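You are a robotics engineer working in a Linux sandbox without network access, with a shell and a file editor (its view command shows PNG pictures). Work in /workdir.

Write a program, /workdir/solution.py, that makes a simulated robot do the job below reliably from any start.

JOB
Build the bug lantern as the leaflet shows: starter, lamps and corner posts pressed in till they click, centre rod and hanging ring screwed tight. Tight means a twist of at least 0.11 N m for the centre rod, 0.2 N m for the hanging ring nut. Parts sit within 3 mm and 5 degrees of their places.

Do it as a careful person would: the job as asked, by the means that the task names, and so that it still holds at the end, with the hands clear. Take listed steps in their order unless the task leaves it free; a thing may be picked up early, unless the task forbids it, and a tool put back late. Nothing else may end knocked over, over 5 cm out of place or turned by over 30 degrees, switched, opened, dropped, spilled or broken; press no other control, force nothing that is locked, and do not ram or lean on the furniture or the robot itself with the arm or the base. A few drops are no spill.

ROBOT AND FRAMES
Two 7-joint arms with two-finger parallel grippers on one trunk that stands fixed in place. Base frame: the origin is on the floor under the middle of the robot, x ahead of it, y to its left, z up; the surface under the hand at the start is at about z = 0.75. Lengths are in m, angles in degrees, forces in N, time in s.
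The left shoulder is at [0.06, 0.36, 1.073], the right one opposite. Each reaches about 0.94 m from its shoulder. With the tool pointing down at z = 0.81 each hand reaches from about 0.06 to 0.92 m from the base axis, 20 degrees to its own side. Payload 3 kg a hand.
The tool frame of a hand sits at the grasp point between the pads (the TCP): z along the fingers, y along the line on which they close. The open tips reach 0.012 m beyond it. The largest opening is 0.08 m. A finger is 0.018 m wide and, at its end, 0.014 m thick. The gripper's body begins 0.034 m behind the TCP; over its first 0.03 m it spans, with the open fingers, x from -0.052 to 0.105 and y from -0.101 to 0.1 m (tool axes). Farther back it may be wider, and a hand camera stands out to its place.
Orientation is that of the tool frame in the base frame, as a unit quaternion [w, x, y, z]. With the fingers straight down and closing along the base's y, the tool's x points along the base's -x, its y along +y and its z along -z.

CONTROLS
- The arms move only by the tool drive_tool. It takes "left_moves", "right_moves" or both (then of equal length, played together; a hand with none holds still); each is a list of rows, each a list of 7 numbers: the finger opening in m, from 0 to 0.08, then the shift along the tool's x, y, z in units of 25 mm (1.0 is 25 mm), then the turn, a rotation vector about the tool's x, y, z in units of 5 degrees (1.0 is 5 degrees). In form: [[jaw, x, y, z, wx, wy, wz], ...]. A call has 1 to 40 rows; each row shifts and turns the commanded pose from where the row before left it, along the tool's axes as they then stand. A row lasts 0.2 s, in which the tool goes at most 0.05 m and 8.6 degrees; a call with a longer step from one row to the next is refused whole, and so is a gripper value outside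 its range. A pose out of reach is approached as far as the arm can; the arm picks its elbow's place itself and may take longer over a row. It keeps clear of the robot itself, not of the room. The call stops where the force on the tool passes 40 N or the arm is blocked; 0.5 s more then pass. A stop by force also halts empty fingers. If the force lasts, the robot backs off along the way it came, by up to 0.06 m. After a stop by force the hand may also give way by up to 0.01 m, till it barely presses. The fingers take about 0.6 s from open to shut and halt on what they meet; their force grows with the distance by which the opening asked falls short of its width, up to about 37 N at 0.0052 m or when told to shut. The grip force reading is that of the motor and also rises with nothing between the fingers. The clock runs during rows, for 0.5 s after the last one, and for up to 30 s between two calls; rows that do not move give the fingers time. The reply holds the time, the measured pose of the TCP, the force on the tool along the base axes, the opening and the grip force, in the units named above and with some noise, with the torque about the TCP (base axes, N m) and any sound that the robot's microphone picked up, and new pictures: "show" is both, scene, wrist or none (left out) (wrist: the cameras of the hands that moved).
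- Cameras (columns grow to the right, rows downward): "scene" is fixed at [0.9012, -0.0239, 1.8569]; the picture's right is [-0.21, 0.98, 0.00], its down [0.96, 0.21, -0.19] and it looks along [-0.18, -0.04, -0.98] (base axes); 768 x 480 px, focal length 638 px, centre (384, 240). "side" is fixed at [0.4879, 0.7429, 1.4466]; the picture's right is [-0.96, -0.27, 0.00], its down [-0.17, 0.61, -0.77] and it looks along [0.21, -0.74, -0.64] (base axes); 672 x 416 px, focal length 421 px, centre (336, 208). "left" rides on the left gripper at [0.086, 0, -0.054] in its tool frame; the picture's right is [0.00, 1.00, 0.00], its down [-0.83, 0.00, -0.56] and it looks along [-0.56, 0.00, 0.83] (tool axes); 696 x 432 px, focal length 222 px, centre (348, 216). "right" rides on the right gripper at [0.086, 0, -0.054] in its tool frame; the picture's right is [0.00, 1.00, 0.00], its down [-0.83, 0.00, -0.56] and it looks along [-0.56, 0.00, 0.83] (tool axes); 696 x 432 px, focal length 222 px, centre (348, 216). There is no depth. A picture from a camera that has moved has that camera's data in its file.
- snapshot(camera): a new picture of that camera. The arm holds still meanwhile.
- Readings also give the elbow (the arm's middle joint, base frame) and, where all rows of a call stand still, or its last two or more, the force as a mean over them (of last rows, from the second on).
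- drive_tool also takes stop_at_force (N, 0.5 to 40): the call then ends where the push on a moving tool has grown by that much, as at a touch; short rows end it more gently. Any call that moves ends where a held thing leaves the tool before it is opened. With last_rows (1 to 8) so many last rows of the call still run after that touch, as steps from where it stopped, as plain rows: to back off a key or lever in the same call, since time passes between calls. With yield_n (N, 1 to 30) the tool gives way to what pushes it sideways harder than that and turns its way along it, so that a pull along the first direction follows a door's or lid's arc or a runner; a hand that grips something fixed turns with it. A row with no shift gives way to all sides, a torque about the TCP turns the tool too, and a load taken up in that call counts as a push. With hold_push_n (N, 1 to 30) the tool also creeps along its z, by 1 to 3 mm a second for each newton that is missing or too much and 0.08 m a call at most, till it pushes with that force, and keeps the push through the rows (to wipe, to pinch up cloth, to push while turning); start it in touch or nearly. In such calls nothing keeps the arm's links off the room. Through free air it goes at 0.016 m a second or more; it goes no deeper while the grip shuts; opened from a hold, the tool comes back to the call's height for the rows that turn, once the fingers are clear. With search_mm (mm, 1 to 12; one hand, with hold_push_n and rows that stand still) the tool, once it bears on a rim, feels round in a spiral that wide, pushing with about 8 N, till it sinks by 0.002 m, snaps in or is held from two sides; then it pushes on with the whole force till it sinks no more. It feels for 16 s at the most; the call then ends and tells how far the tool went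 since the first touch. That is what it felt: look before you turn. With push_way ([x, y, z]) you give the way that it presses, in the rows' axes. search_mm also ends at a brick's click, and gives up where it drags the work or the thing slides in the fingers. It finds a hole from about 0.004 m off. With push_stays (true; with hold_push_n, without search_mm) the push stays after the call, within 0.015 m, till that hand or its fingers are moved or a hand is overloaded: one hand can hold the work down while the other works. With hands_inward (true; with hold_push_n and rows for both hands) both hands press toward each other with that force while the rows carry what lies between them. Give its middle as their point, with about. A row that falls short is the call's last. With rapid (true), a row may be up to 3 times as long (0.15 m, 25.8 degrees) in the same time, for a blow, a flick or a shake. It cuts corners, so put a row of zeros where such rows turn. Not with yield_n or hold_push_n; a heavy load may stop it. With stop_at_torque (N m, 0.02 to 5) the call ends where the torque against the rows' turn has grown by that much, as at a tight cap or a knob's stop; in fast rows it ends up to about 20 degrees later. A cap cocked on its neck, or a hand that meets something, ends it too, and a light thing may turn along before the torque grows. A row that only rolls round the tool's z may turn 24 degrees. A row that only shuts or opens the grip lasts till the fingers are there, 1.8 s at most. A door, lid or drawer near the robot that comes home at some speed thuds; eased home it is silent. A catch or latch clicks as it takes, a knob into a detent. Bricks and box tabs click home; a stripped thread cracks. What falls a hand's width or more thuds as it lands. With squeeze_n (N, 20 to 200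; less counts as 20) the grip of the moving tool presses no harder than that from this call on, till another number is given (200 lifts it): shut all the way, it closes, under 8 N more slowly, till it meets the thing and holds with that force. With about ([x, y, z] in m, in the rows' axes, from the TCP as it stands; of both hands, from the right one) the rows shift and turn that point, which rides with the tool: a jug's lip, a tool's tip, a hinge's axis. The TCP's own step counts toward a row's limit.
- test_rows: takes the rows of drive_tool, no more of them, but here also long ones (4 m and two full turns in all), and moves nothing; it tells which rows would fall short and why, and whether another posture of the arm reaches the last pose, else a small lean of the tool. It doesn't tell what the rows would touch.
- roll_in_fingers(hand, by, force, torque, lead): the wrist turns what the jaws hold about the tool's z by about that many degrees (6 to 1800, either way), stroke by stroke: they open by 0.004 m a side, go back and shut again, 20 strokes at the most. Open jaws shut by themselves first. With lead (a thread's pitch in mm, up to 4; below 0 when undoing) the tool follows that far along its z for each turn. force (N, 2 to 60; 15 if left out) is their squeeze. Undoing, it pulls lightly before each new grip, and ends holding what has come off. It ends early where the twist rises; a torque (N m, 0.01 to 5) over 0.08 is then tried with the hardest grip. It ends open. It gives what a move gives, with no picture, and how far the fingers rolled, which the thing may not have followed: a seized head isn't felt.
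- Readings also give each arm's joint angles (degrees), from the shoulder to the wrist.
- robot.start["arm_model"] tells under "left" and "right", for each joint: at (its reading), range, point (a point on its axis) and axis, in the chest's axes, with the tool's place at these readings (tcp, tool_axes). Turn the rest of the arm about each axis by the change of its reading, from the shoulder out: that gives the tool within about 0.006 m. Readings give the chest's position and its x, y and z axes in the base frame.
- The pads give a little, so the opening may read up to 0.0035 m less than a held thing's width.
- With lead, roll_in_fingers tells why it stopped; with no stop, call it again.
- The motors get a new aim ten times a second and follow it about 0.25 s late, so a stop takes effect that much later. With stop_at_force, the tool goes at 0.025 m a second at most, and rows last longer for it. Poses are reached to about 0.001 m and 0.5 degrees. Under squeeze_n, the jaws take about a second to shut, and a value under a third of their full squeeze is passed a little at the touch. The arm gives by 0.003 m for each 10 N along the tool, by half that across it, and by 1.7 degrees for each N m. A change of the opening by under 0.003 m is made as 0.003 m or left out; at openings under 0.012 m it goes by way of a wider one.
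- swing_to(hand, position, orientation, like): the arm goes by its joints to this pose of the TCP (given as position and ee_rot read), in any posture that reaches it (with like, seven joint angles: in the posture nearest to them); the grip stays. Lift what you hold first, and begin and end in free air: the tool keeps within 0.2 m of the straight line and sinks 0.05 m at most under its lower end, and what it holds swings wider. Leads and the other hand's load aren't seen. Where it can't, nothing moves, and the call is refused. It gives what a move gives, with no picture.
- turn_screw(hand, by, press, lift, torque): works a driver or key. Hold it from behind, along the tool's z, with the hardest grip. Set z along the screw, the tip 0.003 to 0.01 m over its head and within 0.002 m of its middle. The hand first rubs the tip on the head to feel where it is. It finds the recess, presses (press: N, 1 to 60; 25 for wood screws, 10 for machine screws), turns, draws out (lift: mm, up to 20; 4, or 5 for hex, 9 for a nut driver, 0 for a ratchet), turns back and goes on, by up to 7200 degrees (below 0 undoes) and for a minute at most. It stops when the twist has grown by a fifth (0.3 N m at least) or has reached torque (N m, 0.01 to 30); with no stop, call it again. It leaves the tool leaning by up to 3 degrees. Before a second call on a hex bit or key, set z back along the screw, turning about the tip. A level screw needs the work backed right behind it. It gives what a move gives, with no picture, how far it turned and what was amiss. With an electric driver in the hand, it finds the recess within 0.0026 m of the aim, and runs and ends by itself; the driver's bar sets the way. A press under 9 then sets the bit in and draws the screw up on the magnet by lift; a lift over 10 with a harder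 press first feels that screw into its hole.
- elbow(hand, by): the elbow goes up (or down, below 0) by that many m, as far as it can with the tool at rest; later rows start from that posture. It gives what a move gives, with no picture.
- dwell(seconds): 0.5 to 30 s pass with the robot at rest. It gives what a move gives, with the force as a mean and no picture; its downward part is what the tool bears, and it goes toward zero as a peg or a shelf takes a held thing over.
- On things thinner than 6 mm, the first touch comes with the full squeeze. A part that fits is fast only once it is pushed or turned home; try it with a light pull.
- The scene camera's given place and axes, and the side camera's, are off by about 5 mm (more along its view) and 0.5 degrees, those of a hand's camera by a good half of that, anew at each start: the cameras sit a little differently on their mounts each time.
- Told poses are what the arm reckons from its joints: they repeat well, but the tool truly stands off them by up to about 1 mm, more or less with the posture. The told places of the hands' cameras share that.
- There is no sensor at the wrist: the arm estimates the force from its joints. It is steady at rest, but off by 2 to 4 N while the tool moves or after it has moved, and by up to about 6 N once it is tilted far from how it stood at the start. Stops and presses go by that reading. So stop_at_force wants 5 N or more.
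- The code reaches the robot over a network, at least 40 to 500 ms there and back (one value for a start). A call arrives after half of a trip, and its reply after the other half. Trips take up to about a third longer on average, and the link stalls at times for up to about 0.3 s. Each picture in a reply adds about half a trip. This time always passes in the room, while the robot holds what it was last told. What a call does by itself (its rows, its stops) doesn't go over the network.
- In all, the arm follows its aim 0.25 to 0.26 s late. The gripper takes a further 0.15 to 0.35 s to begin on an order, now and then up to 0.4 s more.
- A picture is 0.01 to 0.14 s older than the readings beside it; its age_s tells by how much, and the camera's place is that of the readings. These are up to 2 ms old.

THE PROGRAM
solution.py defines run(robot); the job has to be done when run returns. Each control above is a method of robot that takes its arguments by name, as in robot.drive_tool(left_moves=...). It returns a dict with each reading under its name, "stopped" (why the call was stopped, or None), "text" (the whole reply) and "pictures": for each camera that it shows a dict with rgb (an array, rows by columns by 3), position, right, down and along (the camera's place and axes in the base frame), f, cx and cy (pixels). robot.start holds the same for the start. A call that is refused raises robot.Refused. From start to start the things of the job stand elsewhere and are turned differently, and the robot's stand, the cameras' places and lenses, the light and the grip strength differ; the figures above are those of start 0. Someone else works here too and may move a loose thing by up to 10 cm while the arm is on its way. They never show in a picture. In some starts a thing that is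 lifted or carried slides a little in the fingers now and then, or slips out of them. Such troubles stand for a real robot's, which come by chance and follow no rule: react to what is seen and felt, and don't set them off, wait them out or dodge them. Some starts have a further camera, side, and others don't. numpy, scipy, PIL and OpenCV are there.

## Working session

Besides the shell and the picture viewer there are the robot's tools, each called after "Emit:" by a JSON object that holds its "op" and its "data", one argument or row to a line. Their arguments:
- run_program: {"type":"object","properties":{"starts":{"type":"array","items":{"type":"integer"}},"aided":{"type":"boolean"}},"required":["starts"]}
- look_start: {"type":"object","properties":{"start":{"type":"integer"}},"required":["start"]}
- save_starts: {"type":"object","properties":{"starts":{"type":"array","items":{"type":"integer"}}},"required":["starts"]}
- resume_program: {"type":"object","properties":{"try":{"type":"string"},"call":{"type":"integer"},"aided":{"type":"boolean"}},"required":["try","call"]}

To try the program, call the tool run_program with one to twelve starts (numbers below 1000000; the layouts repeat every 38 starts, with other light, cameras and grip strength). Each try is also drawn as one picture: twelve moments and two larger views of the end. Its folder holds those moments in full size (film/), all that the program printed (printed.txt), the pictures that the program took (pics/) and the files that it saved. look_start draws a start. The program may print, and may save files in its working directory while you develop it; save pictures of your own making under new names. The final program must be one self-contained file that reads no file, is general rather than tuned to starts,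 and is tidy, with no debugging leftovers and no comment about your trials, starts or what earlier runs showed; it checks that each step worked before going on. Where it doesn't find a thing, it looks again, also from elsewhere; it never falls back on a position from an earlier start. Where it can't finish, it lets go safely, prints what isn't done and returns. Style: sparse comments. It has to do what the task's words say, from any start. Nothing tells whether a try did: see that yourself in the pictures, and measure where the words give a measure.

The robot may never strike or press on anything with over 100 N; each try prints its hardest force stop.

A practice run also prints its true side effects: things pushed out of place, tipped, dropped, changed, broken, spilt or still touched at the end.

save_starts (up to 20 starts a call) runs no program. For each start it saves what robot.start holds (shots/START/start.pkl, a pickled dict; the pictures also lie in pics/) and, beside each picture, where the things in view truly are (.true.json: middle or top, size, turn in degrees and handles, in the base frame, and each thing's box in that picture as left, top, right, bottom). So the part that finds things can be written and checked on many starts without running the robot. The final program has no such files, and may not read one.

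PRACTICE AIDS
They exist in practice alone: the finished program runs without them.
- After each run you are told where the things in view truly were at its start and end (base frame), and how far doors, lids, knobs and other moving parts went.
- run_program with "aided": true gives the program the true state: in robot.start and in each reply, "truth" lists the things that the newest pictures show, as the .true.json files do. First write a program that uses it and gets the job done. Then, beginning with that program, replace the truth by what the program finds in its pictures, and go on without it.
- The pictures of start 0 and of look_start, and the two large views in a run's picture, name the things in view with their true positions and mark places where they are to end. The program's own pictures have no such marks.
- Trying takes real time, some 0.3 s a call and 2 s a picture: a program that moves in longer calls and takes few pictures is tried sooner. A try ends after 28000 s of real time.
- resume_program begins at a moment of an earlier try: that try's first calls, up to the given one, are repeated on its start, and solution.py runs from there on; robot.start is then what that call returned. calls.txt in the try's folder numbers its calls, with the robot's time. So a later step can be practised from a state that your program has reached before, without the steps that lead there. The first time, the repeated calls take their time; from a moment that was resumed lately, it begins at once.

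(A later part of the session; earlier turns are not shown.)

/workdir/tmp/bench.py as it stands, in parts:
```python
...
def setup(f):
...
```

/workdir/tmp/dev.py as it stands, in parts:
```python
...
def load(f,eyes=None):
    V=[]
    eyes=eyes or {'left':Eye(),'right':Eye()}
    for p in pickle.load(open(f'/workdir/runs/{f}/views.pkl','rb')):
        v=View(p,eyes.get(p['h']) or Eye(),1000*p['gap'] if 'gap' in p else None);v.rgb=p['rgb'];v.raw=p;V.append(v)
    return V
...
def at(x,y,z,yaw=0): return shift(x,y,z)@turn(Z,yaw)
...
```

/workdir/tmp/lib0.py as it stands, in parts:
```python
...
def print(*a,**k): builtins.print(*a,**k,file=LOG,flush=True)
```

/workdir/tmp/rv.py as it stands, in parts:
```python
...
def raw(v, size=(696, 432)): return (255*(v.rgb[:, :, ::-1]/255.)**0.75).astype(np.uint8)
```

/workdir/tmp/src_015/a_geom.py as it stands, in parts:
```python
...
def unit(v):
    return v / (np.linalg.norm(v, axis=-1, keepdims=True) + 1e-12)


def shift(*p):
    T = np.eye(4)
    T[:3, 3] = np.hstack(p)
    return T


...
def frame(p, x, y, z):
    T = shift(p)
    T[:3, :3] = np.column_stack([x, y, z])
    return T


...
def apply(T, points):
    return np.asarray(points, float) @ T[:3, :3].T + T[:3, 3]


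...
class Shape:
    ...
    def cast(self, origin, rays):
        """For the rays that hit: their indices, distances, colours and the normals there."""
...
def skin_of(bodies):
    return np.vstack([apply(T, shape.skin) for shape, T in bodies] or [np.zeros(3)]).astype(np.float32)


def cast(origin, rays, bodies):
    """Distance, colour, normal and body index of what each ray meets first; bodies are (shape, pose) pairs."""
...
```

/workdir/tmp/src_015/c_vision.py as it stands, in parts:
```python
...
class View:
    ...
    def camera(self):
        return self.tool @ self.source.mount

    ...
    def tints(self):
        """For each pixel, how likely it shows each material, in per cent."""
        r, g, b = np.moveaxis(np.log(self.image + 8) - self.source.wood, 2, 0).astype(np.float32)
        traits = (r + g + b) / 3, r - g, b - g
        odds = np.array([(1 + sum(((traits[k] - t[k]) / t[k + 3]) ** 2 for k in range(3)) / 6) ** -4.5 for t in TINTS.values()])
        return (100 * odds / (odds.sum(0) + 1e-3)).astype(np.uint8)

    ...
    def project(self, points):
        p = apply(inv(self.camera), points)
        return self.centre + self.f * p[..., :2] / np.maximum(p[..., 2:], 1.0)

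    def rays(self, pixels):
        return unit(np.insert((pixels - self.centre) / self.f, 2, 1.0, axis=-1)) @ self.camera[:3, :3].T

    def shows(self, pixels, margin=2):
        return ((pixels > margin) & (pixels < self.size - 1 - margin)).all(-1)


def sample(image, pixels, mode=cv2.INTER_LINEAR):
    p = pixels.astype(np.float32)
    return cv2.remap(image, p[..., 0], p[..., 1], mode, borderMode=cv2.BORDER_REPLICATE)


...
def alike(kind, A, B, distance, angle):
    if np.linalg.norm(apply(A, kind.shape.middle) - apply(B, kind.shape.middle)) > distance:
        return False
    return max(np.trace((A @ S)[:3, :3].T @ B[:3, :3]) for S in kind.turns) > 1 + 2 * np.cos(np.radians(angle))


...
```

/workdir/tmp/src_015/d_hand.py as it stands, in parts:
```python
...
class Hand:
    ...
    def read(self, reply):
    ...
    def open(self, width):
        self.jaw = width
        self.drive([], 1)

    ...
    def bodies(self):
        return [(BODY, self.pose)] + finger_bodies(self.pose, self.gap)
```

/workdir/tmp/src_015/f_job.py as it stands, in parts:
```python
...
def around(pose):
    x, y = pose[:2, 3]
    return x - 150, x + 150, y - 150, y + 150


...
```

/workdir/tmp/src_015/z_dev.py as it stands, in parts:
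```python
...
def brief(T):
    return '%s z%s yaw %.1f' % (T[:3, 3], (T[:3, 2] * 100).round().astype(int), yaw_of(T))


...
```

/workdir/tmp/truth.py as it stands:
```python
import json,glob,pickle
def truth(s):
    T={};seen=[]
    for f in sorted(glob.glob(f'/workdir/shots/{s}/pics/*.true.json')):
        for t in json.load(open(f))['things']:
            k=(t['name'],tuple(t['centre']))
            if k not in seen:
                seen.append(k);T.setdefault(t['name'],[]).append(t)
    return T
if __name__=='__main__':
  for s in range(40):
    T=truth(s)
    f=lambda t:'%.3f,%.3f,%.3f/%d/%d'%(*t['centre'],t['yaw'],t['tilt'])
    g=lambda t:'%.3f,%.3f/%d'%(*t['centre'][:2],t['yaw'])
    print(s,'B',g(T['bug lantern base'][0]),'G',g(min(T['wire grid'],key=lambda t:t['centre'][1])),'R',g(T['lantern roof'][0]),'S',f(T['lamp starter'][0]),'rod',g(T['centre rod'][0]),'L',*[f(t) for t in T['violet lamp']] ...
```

```bash
cd /workdir; cat src/z_dev.py src/y_drop.py; cat tmp/bench.py; cat tmp/drop2.py; ls tmp/cases
```

```text
# ================================================================ development hooks
import pickle, time, traceback, sys, os
np.set_printoptions(precision=1, suppress=True, linewidth=220)
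LOG, DUMP, W0, SPY, CAP = None, None, time.time(), None, 3300
TRUE_NAMES = {'base': 'bug lantern base', 'roof': 'lantern roof', 'starter': 'lamp starter', 'lamp': 'violet lamp'}


def note(*a):
    print('%5.0f %5.0f %4.0f' % (time.time() - W0, SPY.t if SPY else 0, time.process_time()), *a, file=LOG, flush=True)


def brief(T):
    return '%s z%s yaw %.1f' % (T[:3, 3], (T[:3, 2] * 100).round().astype(int), yaw_of(T))


def versus(kind, pose):
    if pose is None or not SPY:
        return ''
    mid = apply(pose, kind.shape.middle)
    ts = [t for t in SPY.truth or [] if t['name'] == TRUE_NAMES.get(kind.name, kind.name)]
    if not ts:
        return ''
    t = min(ts, key=lambda t: np.linalg.norm(1000 * np.array(t['centre']) - mid))
    return 'ERR %s tilt %.1f/%s yaw %.1f/%s' % (mid - 1000 * np.array(t['centre']), angle_between(pose[:3, 2], Z), t['tilt'], yaw_of(pose), t['yaw'])


def log_view(job, hand, view):
    if DUMP:
        pic = dict(SPY.picture)
        pic['rgb'] = cv2.imencode('.png', pic['rgb'])[1].tobytes()
        state = [(t.kind.name, t.pose if t.known else None, getattr(t.holder, 'name', None) or (t.holder.kind.name if t.holder else None)) for t in job.things]
        pickle.dump(dict(pic=pic, hand=hand.name, gap=hand.gap, mount=hand.camera.mount, wood=hand.camera.wood, state=state, truth=SPY.truth, t=SPY.t,
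                         other=(job.other(hand).pose, job.other(hand).gap)), DUMP)
        DUMP.flush()
    SPY.views += 1
    note('  view', SPY.views - 1, hand.name)


def log_fit(job, thing, pose, credit, tag='refit'):
    note(' ', tag, thing.kind.name, '%.2f' % credit, '' if pose is None else brief(pose), versus(thing.kind, pose))


def log_mounts(job):
    for h in job.hands:
        note('mount', h.name, untwist(inv(MOUNT) @ h.camera.mount).round(2).tolist())


def log_sight(job, hand, k, T, q):
    note('  sight%d %.2f' % (k, q), untwist(inv(hand.pose) @ T @ inv(hand.taken)), versus(hand.part.kind, T))


def grip_text(g):
    return 'spot(%g,%g,w%g) at %s along %s x %s skew %g drag %s cost %.1f' % (g.spot.x, g.spot.z, g.spot.width, g.tool[:3, 3], (100 * g.tool[:3, 2]).round(), (100 * g.tool[:3, 0]).round(), g.skew, g.drag and np.round(g.drag), g.cost) + (' SCOOP open %.0f' % g.opening if g.scoop else '')


def log_pick(job, hand, part, grip):
    T = grip.at(part.pose)
    note('PICK', part.kind.name, hand.name, grip_text(grip), 'lean %.0f' % angle_between(T[:3, 2], -Z), hand.arm.solve(T[None])[0][0].round())


def log_placing(job, hand, p):
    T = above(p.holder.pose @ p.seat, p.early) @ inv(hand.part.place)
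    note('PLACE', hand.part.kind.name, hand.name, p.seat[:3, 3], 'early', p.early, 'cost %.1f' % p.cost, 'lean %.0f' % angle_between(T[:3, 2], -Z),
         'room %.1f' % room(skin_of(job.bodies(hand.part)), T, hand.grip.release), hand.arm.solve(T[None])[0][0].round())


def dev_turns():
    return [(t['name'][-4:], t['yaw'], round(1000 * t['centre'][2])) for t in SPY.truth or [] if t['name'] in ('bug lantern base', 'centre rod') or 'ring' in t['name']]


class Spy:
    def __init__(s, robot):
        s.robot, s.start, s.Refused, s.t, s.truth, s.views, s.n = robot, robot.start, robot.Refused, 0, robot.start.get('truth'), 0, 0
        s.all_truth, s.tcps = {}, [np.zeros(3)]
        s.learn()

    def learn(s, r=None):
        tcps = [1000 * np.array(r[h + '_position']) for h in ('left', 'right')] if r and 'left_position' in r else s.tcps
        s.tcps = tcps
        for t in s.truth or []:
            c, old = 1000 * np.array(t['centre']), s.all_truth.setdefault(t['name'], [])
            if not any(np.linalg.norm(c - o) < 8 for o in old):
                if old and min(np.linalg.norm(c - p) for p in tcps) > 125:
                    note('JUMP', t['name'], c, t['yaw'], t['tilt'], 'nearest before', min(old, key=lambda o: np.linalg.norm(c - o)))
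                old.append(c)

    def __getattr__(s, name):
        def call(**k):
            s.n += 1
            try:
                r = getattr(s.robot, name)(**k)
            except s.Refused as e:
                note('    REFUSED', name, e)
                raise
            s.truth, s.t = r.get('truth', s.truth), r.get('time_s', s.t)
            s.learn(r)
            if s.t > CAP:
                raise TimeoutError
            if name == 'snapshot':
                s.picture = r['pictures'][k['camera']]
            elif name == 'test_rows':
                note('    #%d test' % s.n, r['text'][:200])
            else:
                h = k.get('hand') or ('left' if 'left_moves' in k else 'right')
                opts = {a: b for a, b in k.items() if not a.endswith('moves') and a not in ('hand', 'position', 'orientation', 'like')}
                extra = {a: b for a, b in r.items() if a in ('heard', 'fingers rolled', 'strokes', 'stops so far', h + '_mean force') or (name == 'roll_in_fingers' and not a.startswith(('left', 'right', 'chest', 'tr', 'te', 'pi', 'ti')))}
                note('    #%d' % s.n, h[0], name[:5], len(k.get(h + '_moves', [])), opts or '', 1000 * np.array(r[h + '_position']), 'q', np.array(r[h + '_joint angles']).round().astype(int),
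                     'F', r[h + '_wrist_force'], 'T', r[h + '_torque'], 'gap %.1f/%.0f' % (1000 * r[h + '_finger_gap'], r[h + '_grasp_force']), (r['stopped'] or '')[:130], extra or '')
            return r
        return call


def dev_run(robot, only=None, files=True):
    global LOG, DUMP, SPY
    if files:
        LOG, DUMP = open('log.txt', 'w'), open('views.pkl', 'wb')
    SPY = Spy(robot)
    job = Job(SPY)
    persist, advance = job.persist, job.advance

    def skipping(step, done=lambda: True, setbacks=14):
        try:
            persist(step, done, setbacks)
        except StopIteration:
            pass

    def filtered(name):
        if only and not only(job, name):
            raise StopIteration
        advance(name)
    job.persist, job.advance = skipping, filtered
    try:
        try:
            job.build()
        except (Setback, robot.Refused) as e:
            note('GAVE UP', e)
        job.withdraw()
        note('FINISHED', [p.kind.name for p in job.parts if not p.done])
    except Exception:
        note('CRASH', traceback.format_exc())
    return job


def run(robot):
    dev_run(robot)

# ================================================================ practice: parts are let fall on purpose
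def which_start(robot):
    for n in range(40):
        d = pickle.load(open(f'/workdir/shots/{n}/start.pkl', 'rb'))
        if all(np.allclose(d[k], robot.start[k], atol=2e-4) for k in ('left_position', 'right_position')) and np.allclose(d['pictures']['scene']['position'], robot.start['pictures']['scene']['position'], atol=1e-4):
            return n


def save_state(job, tag):
    holders = job.things + job.hands
    start = {k: v for k, v in job.robot.start.items() if k in ('arm_model', 'chest position', 'chest axes')}
    pickle.dump(dict(start=start, things=[(t.place, t.holder and holders.index(t.holder), t.done, t.turned, t.fallen) for t in job.things], middle=job.middle, call=SPY.n,
                     cams=[(h.camera.mount, h.camera.wood, h.jaw) for h in job.hands]), open(f'/workdir/tmp/states/{tag}.pkl', 'wb'))
    note('STATE', tag, 'call', SPY.n)


def load_job(robot, tag):
    global LOG, DUMP, SPY
    LOG, DUMP = open('log.txt', 'w'), open('views.pkl', 'wb')
    S = pickle.load(open(f'/workdir/tmp/states/{tag}.pkl', 'rb'))
    SPY = Spy(robot)
    SPY.start = {**S['start'], **robot.start}
    job = Job(SPY)
    holders = job.things + job.hands
    for t, (t.place, h, t.done, t.turned, t.fallen) in zip(job.things, S['things']):
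        t.holder = None if h is None else holders[h]
    for h, (h.camera.mount, h.camera.wood, h.jaw) in zip(job.hands, S['cams']):
        pass
    job.middle = S['middle']
    return job


def let_fall(job, hand, rng):
    part, poses = hand.part, [above(hand.pose, 44), above(hand.pose, 88)]
    side, spin = rng.normal(size=2) * 9, rng.normal(size=3) * [1.5, 3, 2]
    for k in range(3):
        poses.append(shift(side, 22) @ poses[-1] @ turn(spin))
    rows = hand.scaled(hand.rows(poses, 49))
    for row in list(rows.values())[0][rng.integers(1, 3):]:
        row[0] = min(0.08, hand.gap / 1000 + 0.03)
    hand.read(job.robot.drive_tool(**rows))
    hand.open(0)
    note('LET FALL', part.kind.name)
exec(open('/workdir/tmp/rv.py').read())
exec(open('/workdir/src/z_dev.py').read());LOG=open(os.devnull,'w')
def setup(f):
    c=pickle.load(open(f,'rb'));R=Run.__new__(Run);R.rec=c['recs'];R.cams={h:Camera() for h in('left','right')}
    for r in R.rec: R.cams[r['hand']].mount,R.cams[r['hand']].wood=r['mount'],r['wood']
    d=pickle.load(open('/workdir/shots/%d/start.pkl'%(int(c['name'].split('start')[1])%38),'rb'))
    J=Job(type('R',(),{'start':d,'Refused':Exception}))
    for th,(name,T,h) in zip(J.things,R.state(0)): th.place,th.holder=T,None
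    for th,(name,T,h) in zip(J.things,R.state(0)):
        if h in('base','rack','tray') and T is not None: th.put(T,getattr(J,h));th.done=h=='base'
    J.middle=(J.rack.pose[1,3]+J.tray.pose[1,3])/2;p=J.things[c['j']];p.fallen=True
    return c,J,p,[R.view(i) for i in range(len(R))]
if __name__=='__main__':
  n=int(sys.argv[1]);bad=0;tot=0
  for f in sorted(glob.glob('/workdir/tmp/cases/*.pkl')):
    c,J,p,V=setup(f)
    if not any(k in c['kind'] or k in f for k in sys.argv[2:]): continue
    T0=p.pose;out=[];t0=time.process_time()
    for _ in range(n):
        p.put(T0);p.fallen=True
        ok=J.seek(p,V,around(T0),GOOD-0.1)
        e=np.linalg.norm(apply(p.pose,p.kind.shape.middle)-c['centre']) if ok else 999
        cr=settle(p.kind,p.pose,V,J.bodies(p),.5)[1] if ok else 0
        out.append('%s%.0f/%.2f%s'%('' if e<5.5 else '!',e,cr,'v' if ok and p.pose[2,2]<-.3 else ''));bad+=e>=5.5;tot+=1
    print(os.path.basename(f)[:-4],c['kind'].split()[-1],c['tilt'],' '.join(out),'%.0fs'%((time.process_time()-t0)/n),flush=True)
  print('bad',bad,'of',tot)
exec(open('/workdir/src/y_drop.py').read())
CAP = 1500


def run(robot):
    global LOG, DUMP, SPY
    LOG, DUMP = open('log.txt', 'w'), open('views.pkl', 'wb')
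    n = which_start(robot)
    SPY = Spy(robot)
    job = Job(SPY)
    rng = np.random.default_rng(n + 1000)
    falls = {'centre rod': 0 if n % 3 == 0 else 9, 'wire grid': rng.integers(4), 'corner post': rng.integers(5), 'guard panel': rng.integers(4),
             'lamp': 9, 'starter': 9}

    def fall(name):
        job.persist(lambda: job.advance(name))
        hand, = [h for h in job.hands if h.part]
        part = hand.part
        let_fall(job, hand, rng)
        part.put(part.pose)
        hand.part, part.fallen = None, True
        hand.open(30)
        save_state(job, f'14_{n}_{name.split()[-1]}')
        note('TRUTH', [t for t in SPY.truth if t['name'] == name])
        job.require(part)
    try:
        job.persist(job.survey, setbacks=6)
        job.persist(job.draw_in_base)
        for hand in job.hands:
            job.persist(lambda: job.tune(hand))
        for name in list(STEPS)[:-2]:
            for k in range(STEPS[name]):
                try:
                    if falls[name] == k:
                        fall(name)
                    job.persist(lambda: job.advance(name), lambda: sum(p.done or p.holder is job.base for p in job.all(name)) > k, 6)
                except (Setback, robot.Refused) as e:
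                    note('GAVE UP', name, e)
                    job.withdraw()
                    for p in job.all(name):
                        p.done = p.done or p.holder is None
                    job.shaken = False
        job.withdraw()
        note('FINISHED')
    except Exception:
        note('CRASH', traceback.format_exc())
013_start0_017.pkl
013_start0_023.pkl
013_start10_078.pkl
013_start2_028.pkl
013_start4_033.pkl
013_start5_017.pkl
013_start5_043.pkl
013_start6_017.pkl
013_start6_055.pkl
013_start9_017.pkl
014_start0_018.pkl
014_start13_056.pkl
014_start13_061.pkl
014_start13_095.pkl
014_start13_114.pkl
014_start14_061.pkl
014_start14_098.pkl
014_start15_017.pkl
014_start18_017.pkl
014_start18_074.pkl
014_start18_095.pkl
014_start18_115.pkl
014_start21_017.pkl
014_start21_022.pkl
014_start2_035.pkl
014_start3_017.pkl
014_start3_067.pkl
014_start3_072.pkl
014_start3_165.pkl
014_start9_017.pkl
014_start9_041.pkl
015_start1004_032.pkl
015_start1007_030.pkl
015_start1007_101.pkl
015_start1010_105.pkl
015_start1011_034.pkl
015_start1011_072.pkl
```

```bash
cd /workdir/tmp; cat rv.py; cat drops.py; cat t75.py; OMP_NUM_THREADS=1 python3 - <<'E'
exec(open('/workdir/tmp/bench.py').read().split("if __name__")[0])
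for f in sorted(glob.glob('/workdir/tmp/cases/*.pkl')):
    c=pickle.load(open(f,'rb'))
    if c['kind'] in('wire grid','guard panel'): print(os.path.basename(f),c['kind'],c['tilt'],c['centre'],len(c['recs']),[k for k in c if k not in('recs','kind','tilt','centre')])
E
```

```text
exec(open('/workdir/tmp/dev.py').read())
import os
TRUE_NAMES = {'base': 'bug lantern base', 'roof': 'lantern roof', 'starter': 'lamp starter', 'lamp': 'violet lamp'}
class Run:
    def __init__(s, name):
        s.f = open(f'/workdir/runs/{name}/views.pkl', 'rb'); s.rec = []; s.name = name
        while True:
            try: s.rec.append(pickle.load(s.f))
            except Exception: break
        s.cams = {h: Camera() for h in ('left', 'right')}
        for r in s.rec: s.cams[r['hand']].mount, s.cams[r['hand']].wood = r['mount'], r['wood']
    def __len__(s): return len(s.rec)
    def view(s, i):
        r = s.rec[i]; p = dict(r['pic']); p['rgb'] = cv2.imdecode(np.frombuffer(p['rgb'], np.uint8), 1)
        v = View(p, s.cams[r['hand']], r['gap']); v.rgb = p['rgb']; v.rec = r; v.i = i
        v.blockers += [(BODY, r['other'][0])] + finger_bodies(*r['other'])
        return v
    def state(s, i): return s.rec[i]['state']
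    def bodies(s, i, skip=()): return [(KINDS[n].shape, T) for k, (n, T, h) in enumerate(s.state(i)) if T is not None and k not in skip]
    def held(s, i):
        return next(((k, n, T) for k, (n, T, h) in enumerate(s.state(i)) if h in ('left', 'right')), None)
    def truth(s, i, name, near=None):
        ts = [t for t in s.rec[i]['truth'] or [] if t['name'] == TRUE_NAMES.get(name, name)]
        if not ts: return None
        return ts[0] if near is None else min(ts, key=lambda t: np.linalg.norm(1000*np.array(t['centre']) - near))
def raw(v, size=(696, 432)): return (255*(v.rgb[:, :, ::-1]/255.)**0.75).astype(np.uint8)
exec(open('/workdir/tmp/rv.py').read())
CASES=[('013_start6','centre rod',[17,18,19,20]),('013_start9','centre rod',[17,18,19,20]),('013_start5','centre rod',[17,18,19,20]),('012_start78','centre rod',[17,18]),
('013_start4','corner post',[-5,-4,-3,-1]),('013_start5','corner post',[-5,-4,-3,-1]),('013_start11','corner post',[38,39]),('013_start10','guard panel',[-5,-4,-3,-1]),('012_start113','guard panel',[102,103]),
('013_start0','wire grid',[-5,-4,-3,-1]),('013_start2','wire grid',[-5,-4,-3,-1]),('013_start0','centre rod',[17,18,19,20]),('013_start6','guard panel',[-5,-4,-3,-1]),
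('015_start1011','wire grid',[72,73,74,75]),('015_start1011','wire grid',[83,84,85,86])]
def case(k):
    name,kind,idx=CASES[k];R=Run(name);idx=[i%len(R) for i in idx];V=[R.view(i) for i in idx];S=R.state(idx[0])
    j=[j for j,(n,T,h) in enumerate(S) if n==kind and T is not None and h is None][0]
    others=R.bodies(idx[0],(j,));taken=[T for i,(n,T,h) in enumerate(S) if n==kind and i!=j and T is not None]
    ts=[t for t in R.rec[idx[-1]]['truth'] or [] if t['name']==kind and all(np.linalg.norm(1000*np.array(t['centre'])-apply(T,KINDS[kind].shape.middle))>8 for T in taken)]
    return R,KINDS[kind],V,S[j][1],others,taken,ts[0] if ts else None
__name__='x'
exec(open('/workdir/tmp/t54.py').read())
exec(open('/workdir/tmp/drops.py').read())
exec(open('/workdir/src/z_dev.py').read());LOG=sys.stdout
def plan(J,part):
    t0=time.process_time()
    try: p,h,g=J.choose_pick([part])
    except Setback as e: print('   ',e,'%.1fs'%(time.process_time()-t0));return
    T=g.at(part.pose);print('   ',h.name,grip_text(g),'spare %.0f'%g.spare,'tool z',(100*T[:3,2]).round(),'%.1fs'%(time.process_time()-t0))
    if g.drag: return g
    h.pose=T;J.take(h,part,g,T);t0=time.process_time()
    pl,=J.placings(h,part,[h.grip],J.base)
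    if pl: print('    direct',pl.cost)
    else:
        m=J.meeting(h);print('    meeting',m and (grip_text(m[0]),brief(m[1])),'%.1fs'%(time.process_time()-t0))
    return g
for k in map(int,sys.argv[1:]):
    R,kind,V,T0,others,taken,t=case(k)
    R,i,J=job_at(CASES[k][0],V[0].rec['t']);J.middle=(J.rack.pose[1,3]+J.tray.pose[1,3])/2
    part=[p for p in J.all(kind.name) if p.holder is None and p.known][0];part.fallen=True
    print(CASES[k],J.seek(part,V,around(T0)),part.holder and part.holder.kind.name,brief(part.pose),t['centre'])
    for p in J.all(kind.name):
        if p is not part and p.holder is J.rack and kind.name=='corner post': p.place=None
    plan(J,part)
013_start0_023.pkl wire grid 4 [668. 201. 804.] 4 ['name', 'j', 'idx', 'yaw']
013_start10_078.pkl guard panel 19 [677. 294. 804.] 4 ['name', 'j', 'idx', 'yaw']
013_start2_028.pkl wire grid 0 [668. 203. 804.] 4 ['name', 'j', 'idx', 'yaw']
013_start6_055.pkl guard panel 0 [666. 358. 806.] 4 ['name', 'j', 'idx', 'yaw']
014_start13_056.pkl wire grid 4 [718. 207. 804.] 4 ['name', 'j', 'idx', 'yaw']
014_start13_061.pkl wire grid 12 [716. 154. 812.] 4 ['name', 'j', 'idx', 'yaw']
014_start13_114.pkl guard panel 27 [719. 378. 801.] 4 ['name', 'j', 'idx', 'yaw']
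014_start18_115.pkl guard panel 3 [669. 456. 806.] 4 ['name', 'j', 'idx', 'yaw']
014_start3_067.pkl wire grid 20 [676. 294. 801.] 4 ['name', 'j', 'idx', 'yaw']
014_start3_165.pkl guard panel 14 [654. 334. 805.] 4 ['name', 'j', 'idx', 'yaw']
015_start1007_101.pkl guard panel -1 [696.8 259.3 816.3] 4 ['name', 'j', 'idx', 'yaw']
015_start1011_072.pkl wire grid -1 [661.7  57.8 784.6] 4 ['name', 'j', 'idx', 'yaw']
```

```bash
cd /workdir/tmp; cat > t100.py <<'E'
exec(open('/workdir/tmp/bench.py').read().split("if __name__")[0])
def crops(V,centre,r=110,size=400,draw=()):
    out=[]
    for v in V:
        c=v.project(np.array(centre,float));d=np.linalg.norm(v.camera[:3,3]-centre);s=size/(2*r*v.f/d)
        M=np.array([[s,0,size/2-s*c[0]],[0,s,size/2-s*c[1]]])
        im=cv2.warpAffine(raw(v),M,(size,size),flags=cv2.INTER_CUBIC)
        for pts,col in draw:
            for p in v.project(pts)@M[:,:2].T+M[:,2]: cv2.circle(im,tuple(np.rint(p).astype(int)),1,col,-1)
        out.append(im)
    return np.hstack(out)
if __name__=='__main__':
    rows=[]
    for n in sys.argv[1:]:
        c,J,p,V=setup(f'/workdir/tmp/cases/{n}.pkl');print(n,brief(p.pose),c['centre'],c['yaw'],c['tilt'])
        rows.append(crops(V,c['centre']))
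    cv2.imwrite('a.jpg',np.vstack(rows))
E
OMP_NUM_THREADS=1 python3 t100.py 015_start1011_072 014_start3_067 015_start1004_032
```

```text
015_start1011_072 [668.1 104.8 863.3] z[  0   0 100] yaw 0.2 [661.7  57.8 784.6] -1 -1
014_start3_067 [675.6 263.6 908.4] z[  7   3 100] yaw 0.2 [676. 294. 801.] 0.0 20
015_start1004_032 [ 737.6 -289.9  913.5] z[  0  -1 100] yaw 1.4 [ 801.  -258.   768.8] -1 -1
```

View /workdir/tmp/a.jpg

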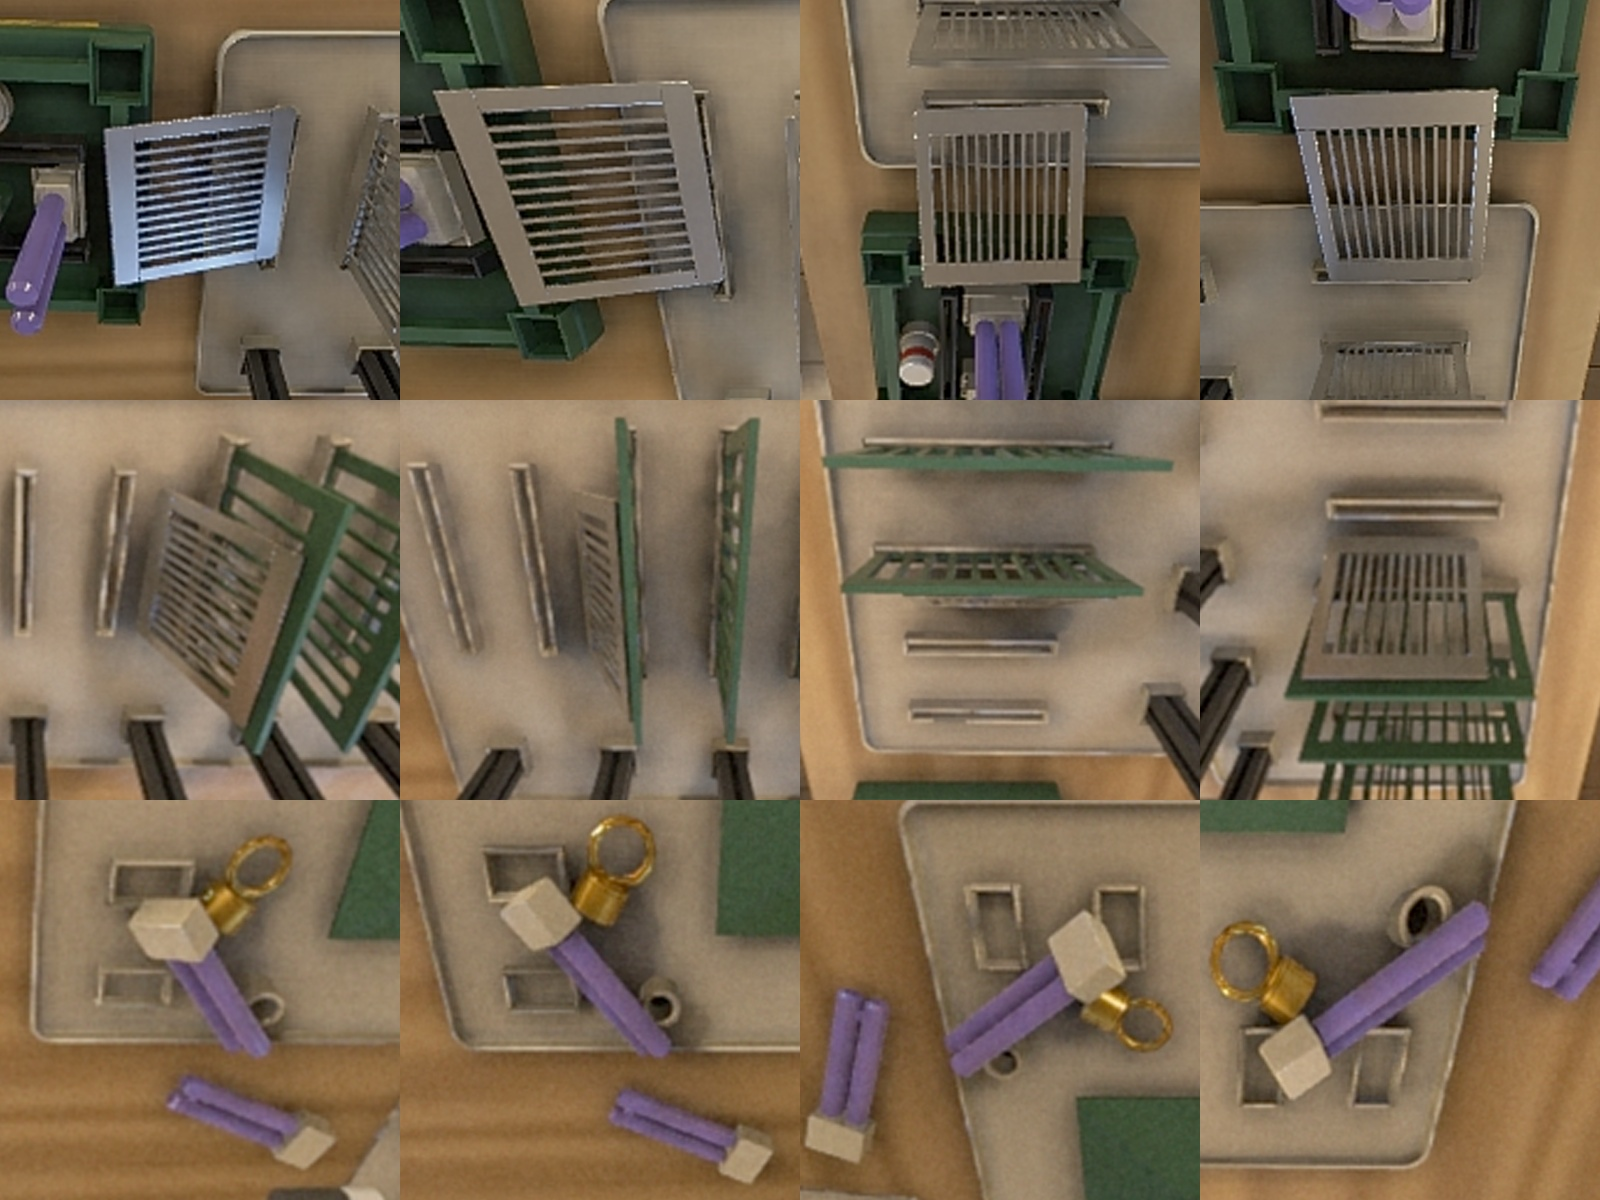

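```bash
cd /workdir/tmp; cat dev.py; cat > p1.py <<'E'
exec(open('/workdir/tmp/t100.py').read().split("if __name__=='__main__':\n    rows")[0])

def streaks(view, bodies):
    """For each pixel, the direction of the edges round it (as a doubled angle), how far off the bodies are there"""
    gy, gx = np.gradient(np.log(view.image + 20), axis=(0, 1))
    field = ((gx + 1j * gy) ** 2).mean(2)
    field /= abs(field) + 0.025 ** 2
    pixels = view.project(np.vstack([apply(T, shape.edges[:, 0]) for shape, T in bodies]))
    known = np.zeros(field.shape, np.uint8)
    known[tuple(np.rint(pixels[view.shows(pixels)]).astype(int).T[::-1])] = 1
    field *= 1 - KN * cv2.dilate(known, np.ones((5, 5)))
    return cv2.GaussianBlur(np.dstack([field.real, field.imag]).astype(np.float32), (0, 0), SIG)

KN, SIG = 0.6, 2.2
def depth_map(view, bodies):
    pixels = np.stack(np.meshgrid(*[np.arange(1.5, n, 4) for n in view.size]), -1)
    depth = cast(view.camera[:3, 3], view.rays(pixels.reshape(-1, 2)), view.blockers + bodies)[0]
    return cv2.resize(cv2.dilate(depth.reshape(pixels.shape[:2]).astype(np.float32), np.ones((2, 2))), tuple(view.size))


def plate_seeds(kind, views, region, others, N=30000, verbose=None):
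    shape = kind.shape
    w, _, h = shape.high.max(0) - shape.middle
    s = np.linspace(-0.85, 0.85, 5)
    lines = np.array([(w * side, 0, h * t, 0, 0, 1) for side in (1, -1) for t in s] + [(w * t, 0, h * side, 1, 0, 0) for side in (1, -1) for t in s]
                     + [((w - 13) * t, 0, (h - 20) * u, 0, 0, 1) for t in (-1, -.33, .33, 1) for u in (-1, 0, 1)], np.float32)
    rails = np.array([((w - 4) * side, 0, h * t) for side in (1, -1) for t in s[1:-1]] + [(w * t, 0, (h - 7) * side) for side in (1, -1) for t in s], np.float32)
    points = np.vstack([lines[:, :3], rails]); n = len(lines)
    under = np.array([(w * t, 0, h * u) for t in np.linspace(-1, 1, 7) for u in np.linspace(-1, 1, 9)], np.float32)
    solid, corner = skin_of(others), np.array([region[0], region[2]]) - 100
    cells = np.rint((solid[:, :2] - corner) / 4).astype(int)
    ground = np.full((int(region[1] - region[0]) // 4 + 50, int(region[3] - region[2]) // 4 + 50), TABLE, np.float32)
    inside = ((cells >= 0) & (cells < ground.shape)).all(1)
    np.maximum.at(ground, tuple(cells[inside].T), solid[inside, 2])
    tint = TINT_OF[shape.colours[0]]
    charts = [np.dstack([streaks(v, others), depth_map(v, others), cv2.GaussianBlur(v.tints[tint].astype(np.float32) / 100, (0, 0), 1.5)]) for v in views]

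    def poses(q):
        R = Rotation.from_euler('ZXY', q[:, 2:], degrees=True).as_matrix().astype(np.float32)
        p = under @ R.transpose(0, 2, 1)
        z = (sample(ground, (p[..., :2] + q[:, None, :2] - corner)[..., ::-1] / 4, cv2.INTER_NEAREST) - p[..., 2]).max(1) + 1.5
        return R, np.c_[q[:, :2], z].astype(np.float32)

    def score(q):
        R, t = poses(q)
        p, d = points @ R.transpose(0, 2, 1) + t[:, None], lines[:, 3:] @ R.transpose(0, 2, 1)
        total, count = 0, 0
        for view, chart in zip(views, charts):
            pixels = view.project(p)
            step = (view.project(p[:, :n] + d) - pixels[:, :n]) @ [1j, -1]
            c = sample(chart, pixels)
            seen = view.shows(pixels) * (np.linalg.norm(p - view.camera[:3, 3], axis=2) < c[..., 2] + 8)
            facing = np.minimum(1, 2.5 * abs((unit(t - view.camera[:3, 3]) * R[:, :, 1]).sum(1)))[:, None]
            f = c[..., 0] + 1j * c[..., 1]
            along = (f[:, :n] * (step.conj() / abs(step)) ** 2).real
            value = np.hstack([np.minimum(along * abs(along) / (abs(f[:, :n]) + 1e-3), 0.35) / 0.35, c[:, n:, 3] - 0.7])
            total, count = total + (value * seen * facing).sum(1), count + (seen * facing).sum(1)
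        return total / (count + len(points))

    q = RNG.uniform([region[0], region[2], -180, 0, 0], [region[1], region[3], 180, 100, 0], (N, 5))
    q[:, 4] = RNG.choice([0, 0, 90], N) + RNG.normal(size=N) * q[:, 3] / 4
    for size in np.geomspace(9, 2, 7):
        if len(q) == N:
            sc = score(q); q = q[np.argsort(-sc)[:300]]
        kids = q[:, None] + RNG.normal(size=(len(q), 24, 5)) * size * (np.arange(24) > 0)[:, None] * RNG.uniform(0.2, 1, (len(q), 24, 1))
        sc = score(kids.reshape(-1, 5)).reshape(len(q), -1)
        q, sc = kids[np.arange(len(q)), sc.argmax(1)], sc.max(1)
    order = np.argsort(-sc)
    return [(sc[i], frame(t, *R.T) @ shift(-shape.middle)) for i, R, t in zip(order, *poses(q[order]))]

if __name__=='__main__':
  for f in sorted(glob.glob('/workdir/tmp/cases/*.pkl')):
    c=pickle.load(open(f,'rb'))
    if c['kind'] not in('wire grid','guard panel') or (sys.argv[1:] and not any(k in f for k in sys.argv[1:])): continue
    c,J,p,V=setup(f);t0=time.process_time()
    S=plate_seeds(p.kind,V,around(p.pose),J.bodies(p));dt=time.process_time()-t0
    taken=[t.pose for t in J.all(p.kind.name) if t is not p];U=[]
    for s,T in S:
        if not any(alike(p.kind,T,u,8,10) for _,u in U) and not any(alike(p.kind,T,u,15,20) for u in taken): U.append((s,T))
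    print(os.path.basename(f)[:-4],c['kind'][-5:],c['tilt'],' '.join('%.2f/%.0f'%(s,np.linalg.norm(apply(T,p.kind.shape.middle)-c['centre'])) for s,T in U[:8]),'%.0fs'%dt,flush=True)
E
OMP_NUM_THREADS=1 python3 p1.py
```

```text
import sys,pickle,glob,time,os
for _f in sorted(glob.glob(os.environ.get('SRC','/workdir/src')+'/[a-f]_*.py')): exec(compile(open(_f).read(),_f,'exec'))
np.set_printoptions(precision=2,suppress=True,linewidth=200)
class Eye:
    def __init__(s,t=(0,0,0),r=(0,0,0)): s.mount=MOUNT@twist(np.r_[t,r]);s.wood=None
def load(f,eyes=None):
    V=[]
    eyes=eyes or {'left':Eye(),'right':Eye()}
    for p in pickle.load(open(f'/workdir/runs/{f}/views.pkl','rb')):
        v=View(p,eyes.get(p['h']) or Eye(),1000*p['gap'] if 'gap' in p else None);v.rgb=p['rgb'];v.raw=p;V.append(v)
    return V
def E3(): return {'left':Eye([1.09,-0.14,5.56],[-0.015,0.305,-0.06]),'right':Eye([1.63,5.13,2.2],[-0.16,0.316,0.095])}
def overlay(v,bodies,others=[],size=700,pad=12,focus=None,blocked=True,gamma=0.65):
    P=[]
    for i,(s,T) in enumerate(bodies):
        e,st,w=outline(v,s,T,[b for j,b in enumerate(bodies) if j!=i]+others+(v.blockers if blocked else []),3000)
        if len(e): P.append(np.c_[v.project(apply(T,e[:,0])),w])
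    P=np.vstack(P) if P else np.array([[348,216,1.]])
    Q=P[:,:2] if focus is None else v.project(focus)
    c=(Q.min(0)+Q.max(0))/2;r=(Q.max(0)-Q.min(0)).max()/2+pad;k=size/2/r
    M=np.array([[k,0,size/2-k*c[0]],[0,k,size/2-k*c[1]]])
    im=cv2.warpAffine(v.rgb[:,:,::-1],M,(size,size),flags=cv2.INTER_CUBIC);im=(255*(im/255.)**gamma).astype(np.uint8)
    for x,y,w in P:
        q=M@[x,y,1];cv2.circle(im,(int(q[0]*8),int(q[1]*8)),9,(0,0,255) if w>0.9 else (255,0,255) if w>0.5 else (255,255,0),-1,cv2.LINE_AA,3)
    return im
def sheet(ims,cols=2,f='/workdir/tmp/a.jpg'):
    ims=list(ims)
    while len(ims)%cols: ims.append(ims[0]*0)
    cv2.imwrite(f,np.vstack([np.hstack(ims[i:i+cols]) for i in range(0,len(ims),cols)]),[1,90])
def at(x,y,z,yaw=0): return shift(x,y,z)@turn(Z,yaw)
import truth as tr
SH={'bug lantern base':BASE,'guard panel':PANEL,'wire grid':GRID,'lantern roof':ROOF,'corner post':POST,'violet lamp':LAMP,'lamp starter':STARTER,'centre rod':ROD}
def true_pose(t):
    h=t['size'][2]*500;T=at(*np.array(t['centre'])*1000,t['yaw'])
    return T@turn(Y,t['tilt'])@shift(0,0,-h)
def true_world(s):
    Tr=tr.truth(s);W={k:[true_pose(t) for t in v] for k,v in Tr.items()}
    g=min(W['wire grid'],key=lambda T:T[1,3]);p=max(W['corner post'],key=lambda T:T[1,3]);W['rack']=[g@inv(SLOTS['rack','wire grid'][0])];W['tray']=[W['centre rod'][0]@inv(ROD_SLOT)]
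    return W
SH.update(rack=RACK,tray=TRAY)
def start_views(s,cal=True):
    d=pickle.load(open(f'/workdir/shots/{s}/start.pkl','rb'));V={}
    for h,p in d['pictures'].items():
        v=V[h]=View(p,Eye(),80 if h in('left','right') else None);v.rgb=p['rgb']
        if v.gap and cal:
            T,q,H=fit(PAIR80,v.tool,[v],[],[3,3,3,.1,.1,.1],about=v.camera,blocked=False);v.source.mount=inv(T)@v.camera
    return d,V
PAIR80=finger_pair(80)
013_start0_023  grid 4 0.25/7 0.25/4 0.23/232 0.23/72 0.22/28 0.22/15 0.22/11 0.22/29 6s
013_start10_078 panel 19 0.35/1 0.30/8 0.23/12 0.21/22 0.18/17 0.17/17 0.16/43 0.16/17 5s
013_start2_028  grid 0 0.28/57 0.27/60 0.27/5 0.26/56 0.26/32 0.26/7 0.26/58 0.26/73 6s
013_start6_055 panel 0 0.22/8 0.20/16 0.19/6 0.15/19 0.14/158 0.14/20 0.14/23 0.13/123 5s
014_start13_056  grid 4 0.25/5 0.25/5 0.22/87 0.21/82 0.21/159 0.20/144 0.20/127 0.20/24 5s
014_start13_061  grid 12 0.23/94 0.23/126 0.22/115 0.22/86 0.22/132 0.22/78 0.22/101 0.21/133 5s
014_start13_114 panel 27 0.37/3 0.30/9 0.28/10 0.26/17 0.22/14 0.21/19 0.21/17 0.20/22 5s
014_start18_115 panel 3 0.27/4 0.20/5 0.14/203 0.13/22 0.12/216 0.12/166 0.12/226 0.12/181 5s
014_start3_067  grid 20 0.29/83 0.28/71 0.27/60 0.27/85 0.27/92 0.27/72 0.26/74 0.26/91 5s
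014_start3_165 panel 14 0.33/3 0.31/5 0.25/10 0.24/8 0.24/12 0.22/18 0.22/21 0.22/14 6s
015_start1007_101 panel -1 0.23/3 0.20/13 0.16/5 0.11/146 0.11/14 0.11/139 0.10/137 0.10/143 5s
015_start1011_072  grid -1 0.43/0 0.38/4 0.37/9 0.36/8 0.33/9 0.32/9 0.31/17 0.31/9 5s
```

```bash
cd /workdir/tmp; sed -i 's/solid\[inside, 2\])/np.minimum(solid[inside, 2], TABLE + 45))/' p1.py; for p in "0.6, 2.2" "0.9, 2.2" "0.9, 1.5" "0.3, 1.5"; do sed -i "s/^KN, SIG = .*/KN, SIG = $p/" p1.py; echo $p; OMP_NUM_THREADS=1 python3 p1.py 3_067 13_061 1011 2_028 13_056 13_114; done
```

```text
0.6, 2.2
013_start2_028  grid 0 0.28/56 0.27/53 0.27/56 0.26/6 0.26/59 0.26/58 0.25/61 0.25/31 6s
014_start13_056  grid 4 0.25/5 0.25/5 0.21/148 0.21/102 0.21/95 0.20/120 0.20/120 0.20/133 5s
014_start13_061  grid 12 0.23/96 0.22/83 0.22/107 0.22/139 0.21/90 0.21/75 0.20/82 0.20/8 5s
014_start13_114 panel 27 0.37/1 0.28/11 0.24/22 0.23/19 0.23/16 0.23/18 0.20/17 0.19/28 5s
014_start3_067  grid 20 0.29/2 0.29/84 0.28/71 0.27/81 0.27/60 0.27/76 0.27/84 0.26/75 5s
015_start1011_072  grid -1 0.43/1 0.39/2 0.38/1 0.36/8 0.34/10 0.33/12 0.31/16 0.30/21 5s
0.9, 2.2
013_start2_028  grid 0 0.24/54 0.24/7 0.23/8 0.22/53 0.22/15 0.22/55 0.22/57 0.22/63 7s
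014_start13_056  grid 4 0.22/6 0.21/6 0.19/37 0.19/87 0.18/26 0.18/19 0.17/23 0.17/8 7s
014_start13_061  grid 12 0.21/6 0.17/96 0.17/124 0.17/103 0.17/84 0.16/80 0.15/15 0.15/91 6s
014_start13_114 panel 27 0.28/4 0.26/7 0.20/14 0.19/12 0.15/18 0.14/23 0.14/15 0.14/27 6s
014_start3_067  grid 20 0.21/71 0.21/60 0.20/74 0.20/76 0.20/71 0.20/88 0.19/90 0.19/75 5s
015_start1011_072  grid -1 0.31/1 0.29/6 0.27/10 0.27/19 0.26/9 0.26/18 0.26/14 0.25/9 5s
0.9, 1.5
013_start2_028  grid 0 0.24/6 0.23/53 0.23/60 0.22/54 0.22/55 0.22/68 0.22/61 0.21/11 6s
014_start13_056  grid 4 0.23/5 0.19/8 0.19/26 0.18/17 0.18/22 0.18/26 0.18/90 0.18/33 6s
014_start13_061  grid 12 0.19/10 0.19/15 0.18/96 0.17/124 0.17/84 0.16/70 0.16/72 0.15/79 6s
014_start13_114 panel 27 0.29/4 0.22/11 0.18/17 0.17/13 0.15/16 0.15/19 0.14/23 0.14/26 7s
014_start3_067  grid 20 0.21/60 0.21/69 0.21/74 0.21/88 0.21/71 0.20/88 0.20/68 0.20/74 6s
015_start1011_072  grid -1 0.31/3 0.29/6 0.29/5 0.28/7 0.27/7 0.27/11 0.27/19 0.26/13 6s
0.3, 1.5
013_start2_028  grid 0 0.30/54 0.30/33 0.29/32 0.29/54 0.29/58 0.28/33 0.28/51 0.28/35 6s
014_start13_056  grid 4 0.25/7 0.23/87 0.23/150 0.23/50 0.23/7 0.23/45 0.22/103 0.22/113 5s
014_start13_061  grid 12 0.25/5 0.24/154 0.24/97 0.24/101 0.24/119 0.24/75 0.23/126 0.23/6 6s
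014_start13_114 panel 27 0.43/1 0.30/15 0.26/19 0.25/8 0.24/16 0.24/14 0.23/21 0.23/17 6s
014_start3_067  grid 20 0.37/3 0.33/85 0.32/71 0.31/82 0.30/7 0.30/74 0.30/92 0.30/82 6s
015_start1011_072  grid -1 0.52/1 0.46/3 0.45/3 0.42/6 0.35/18 0.34/16 0.33/16 0.32/12 6s
```

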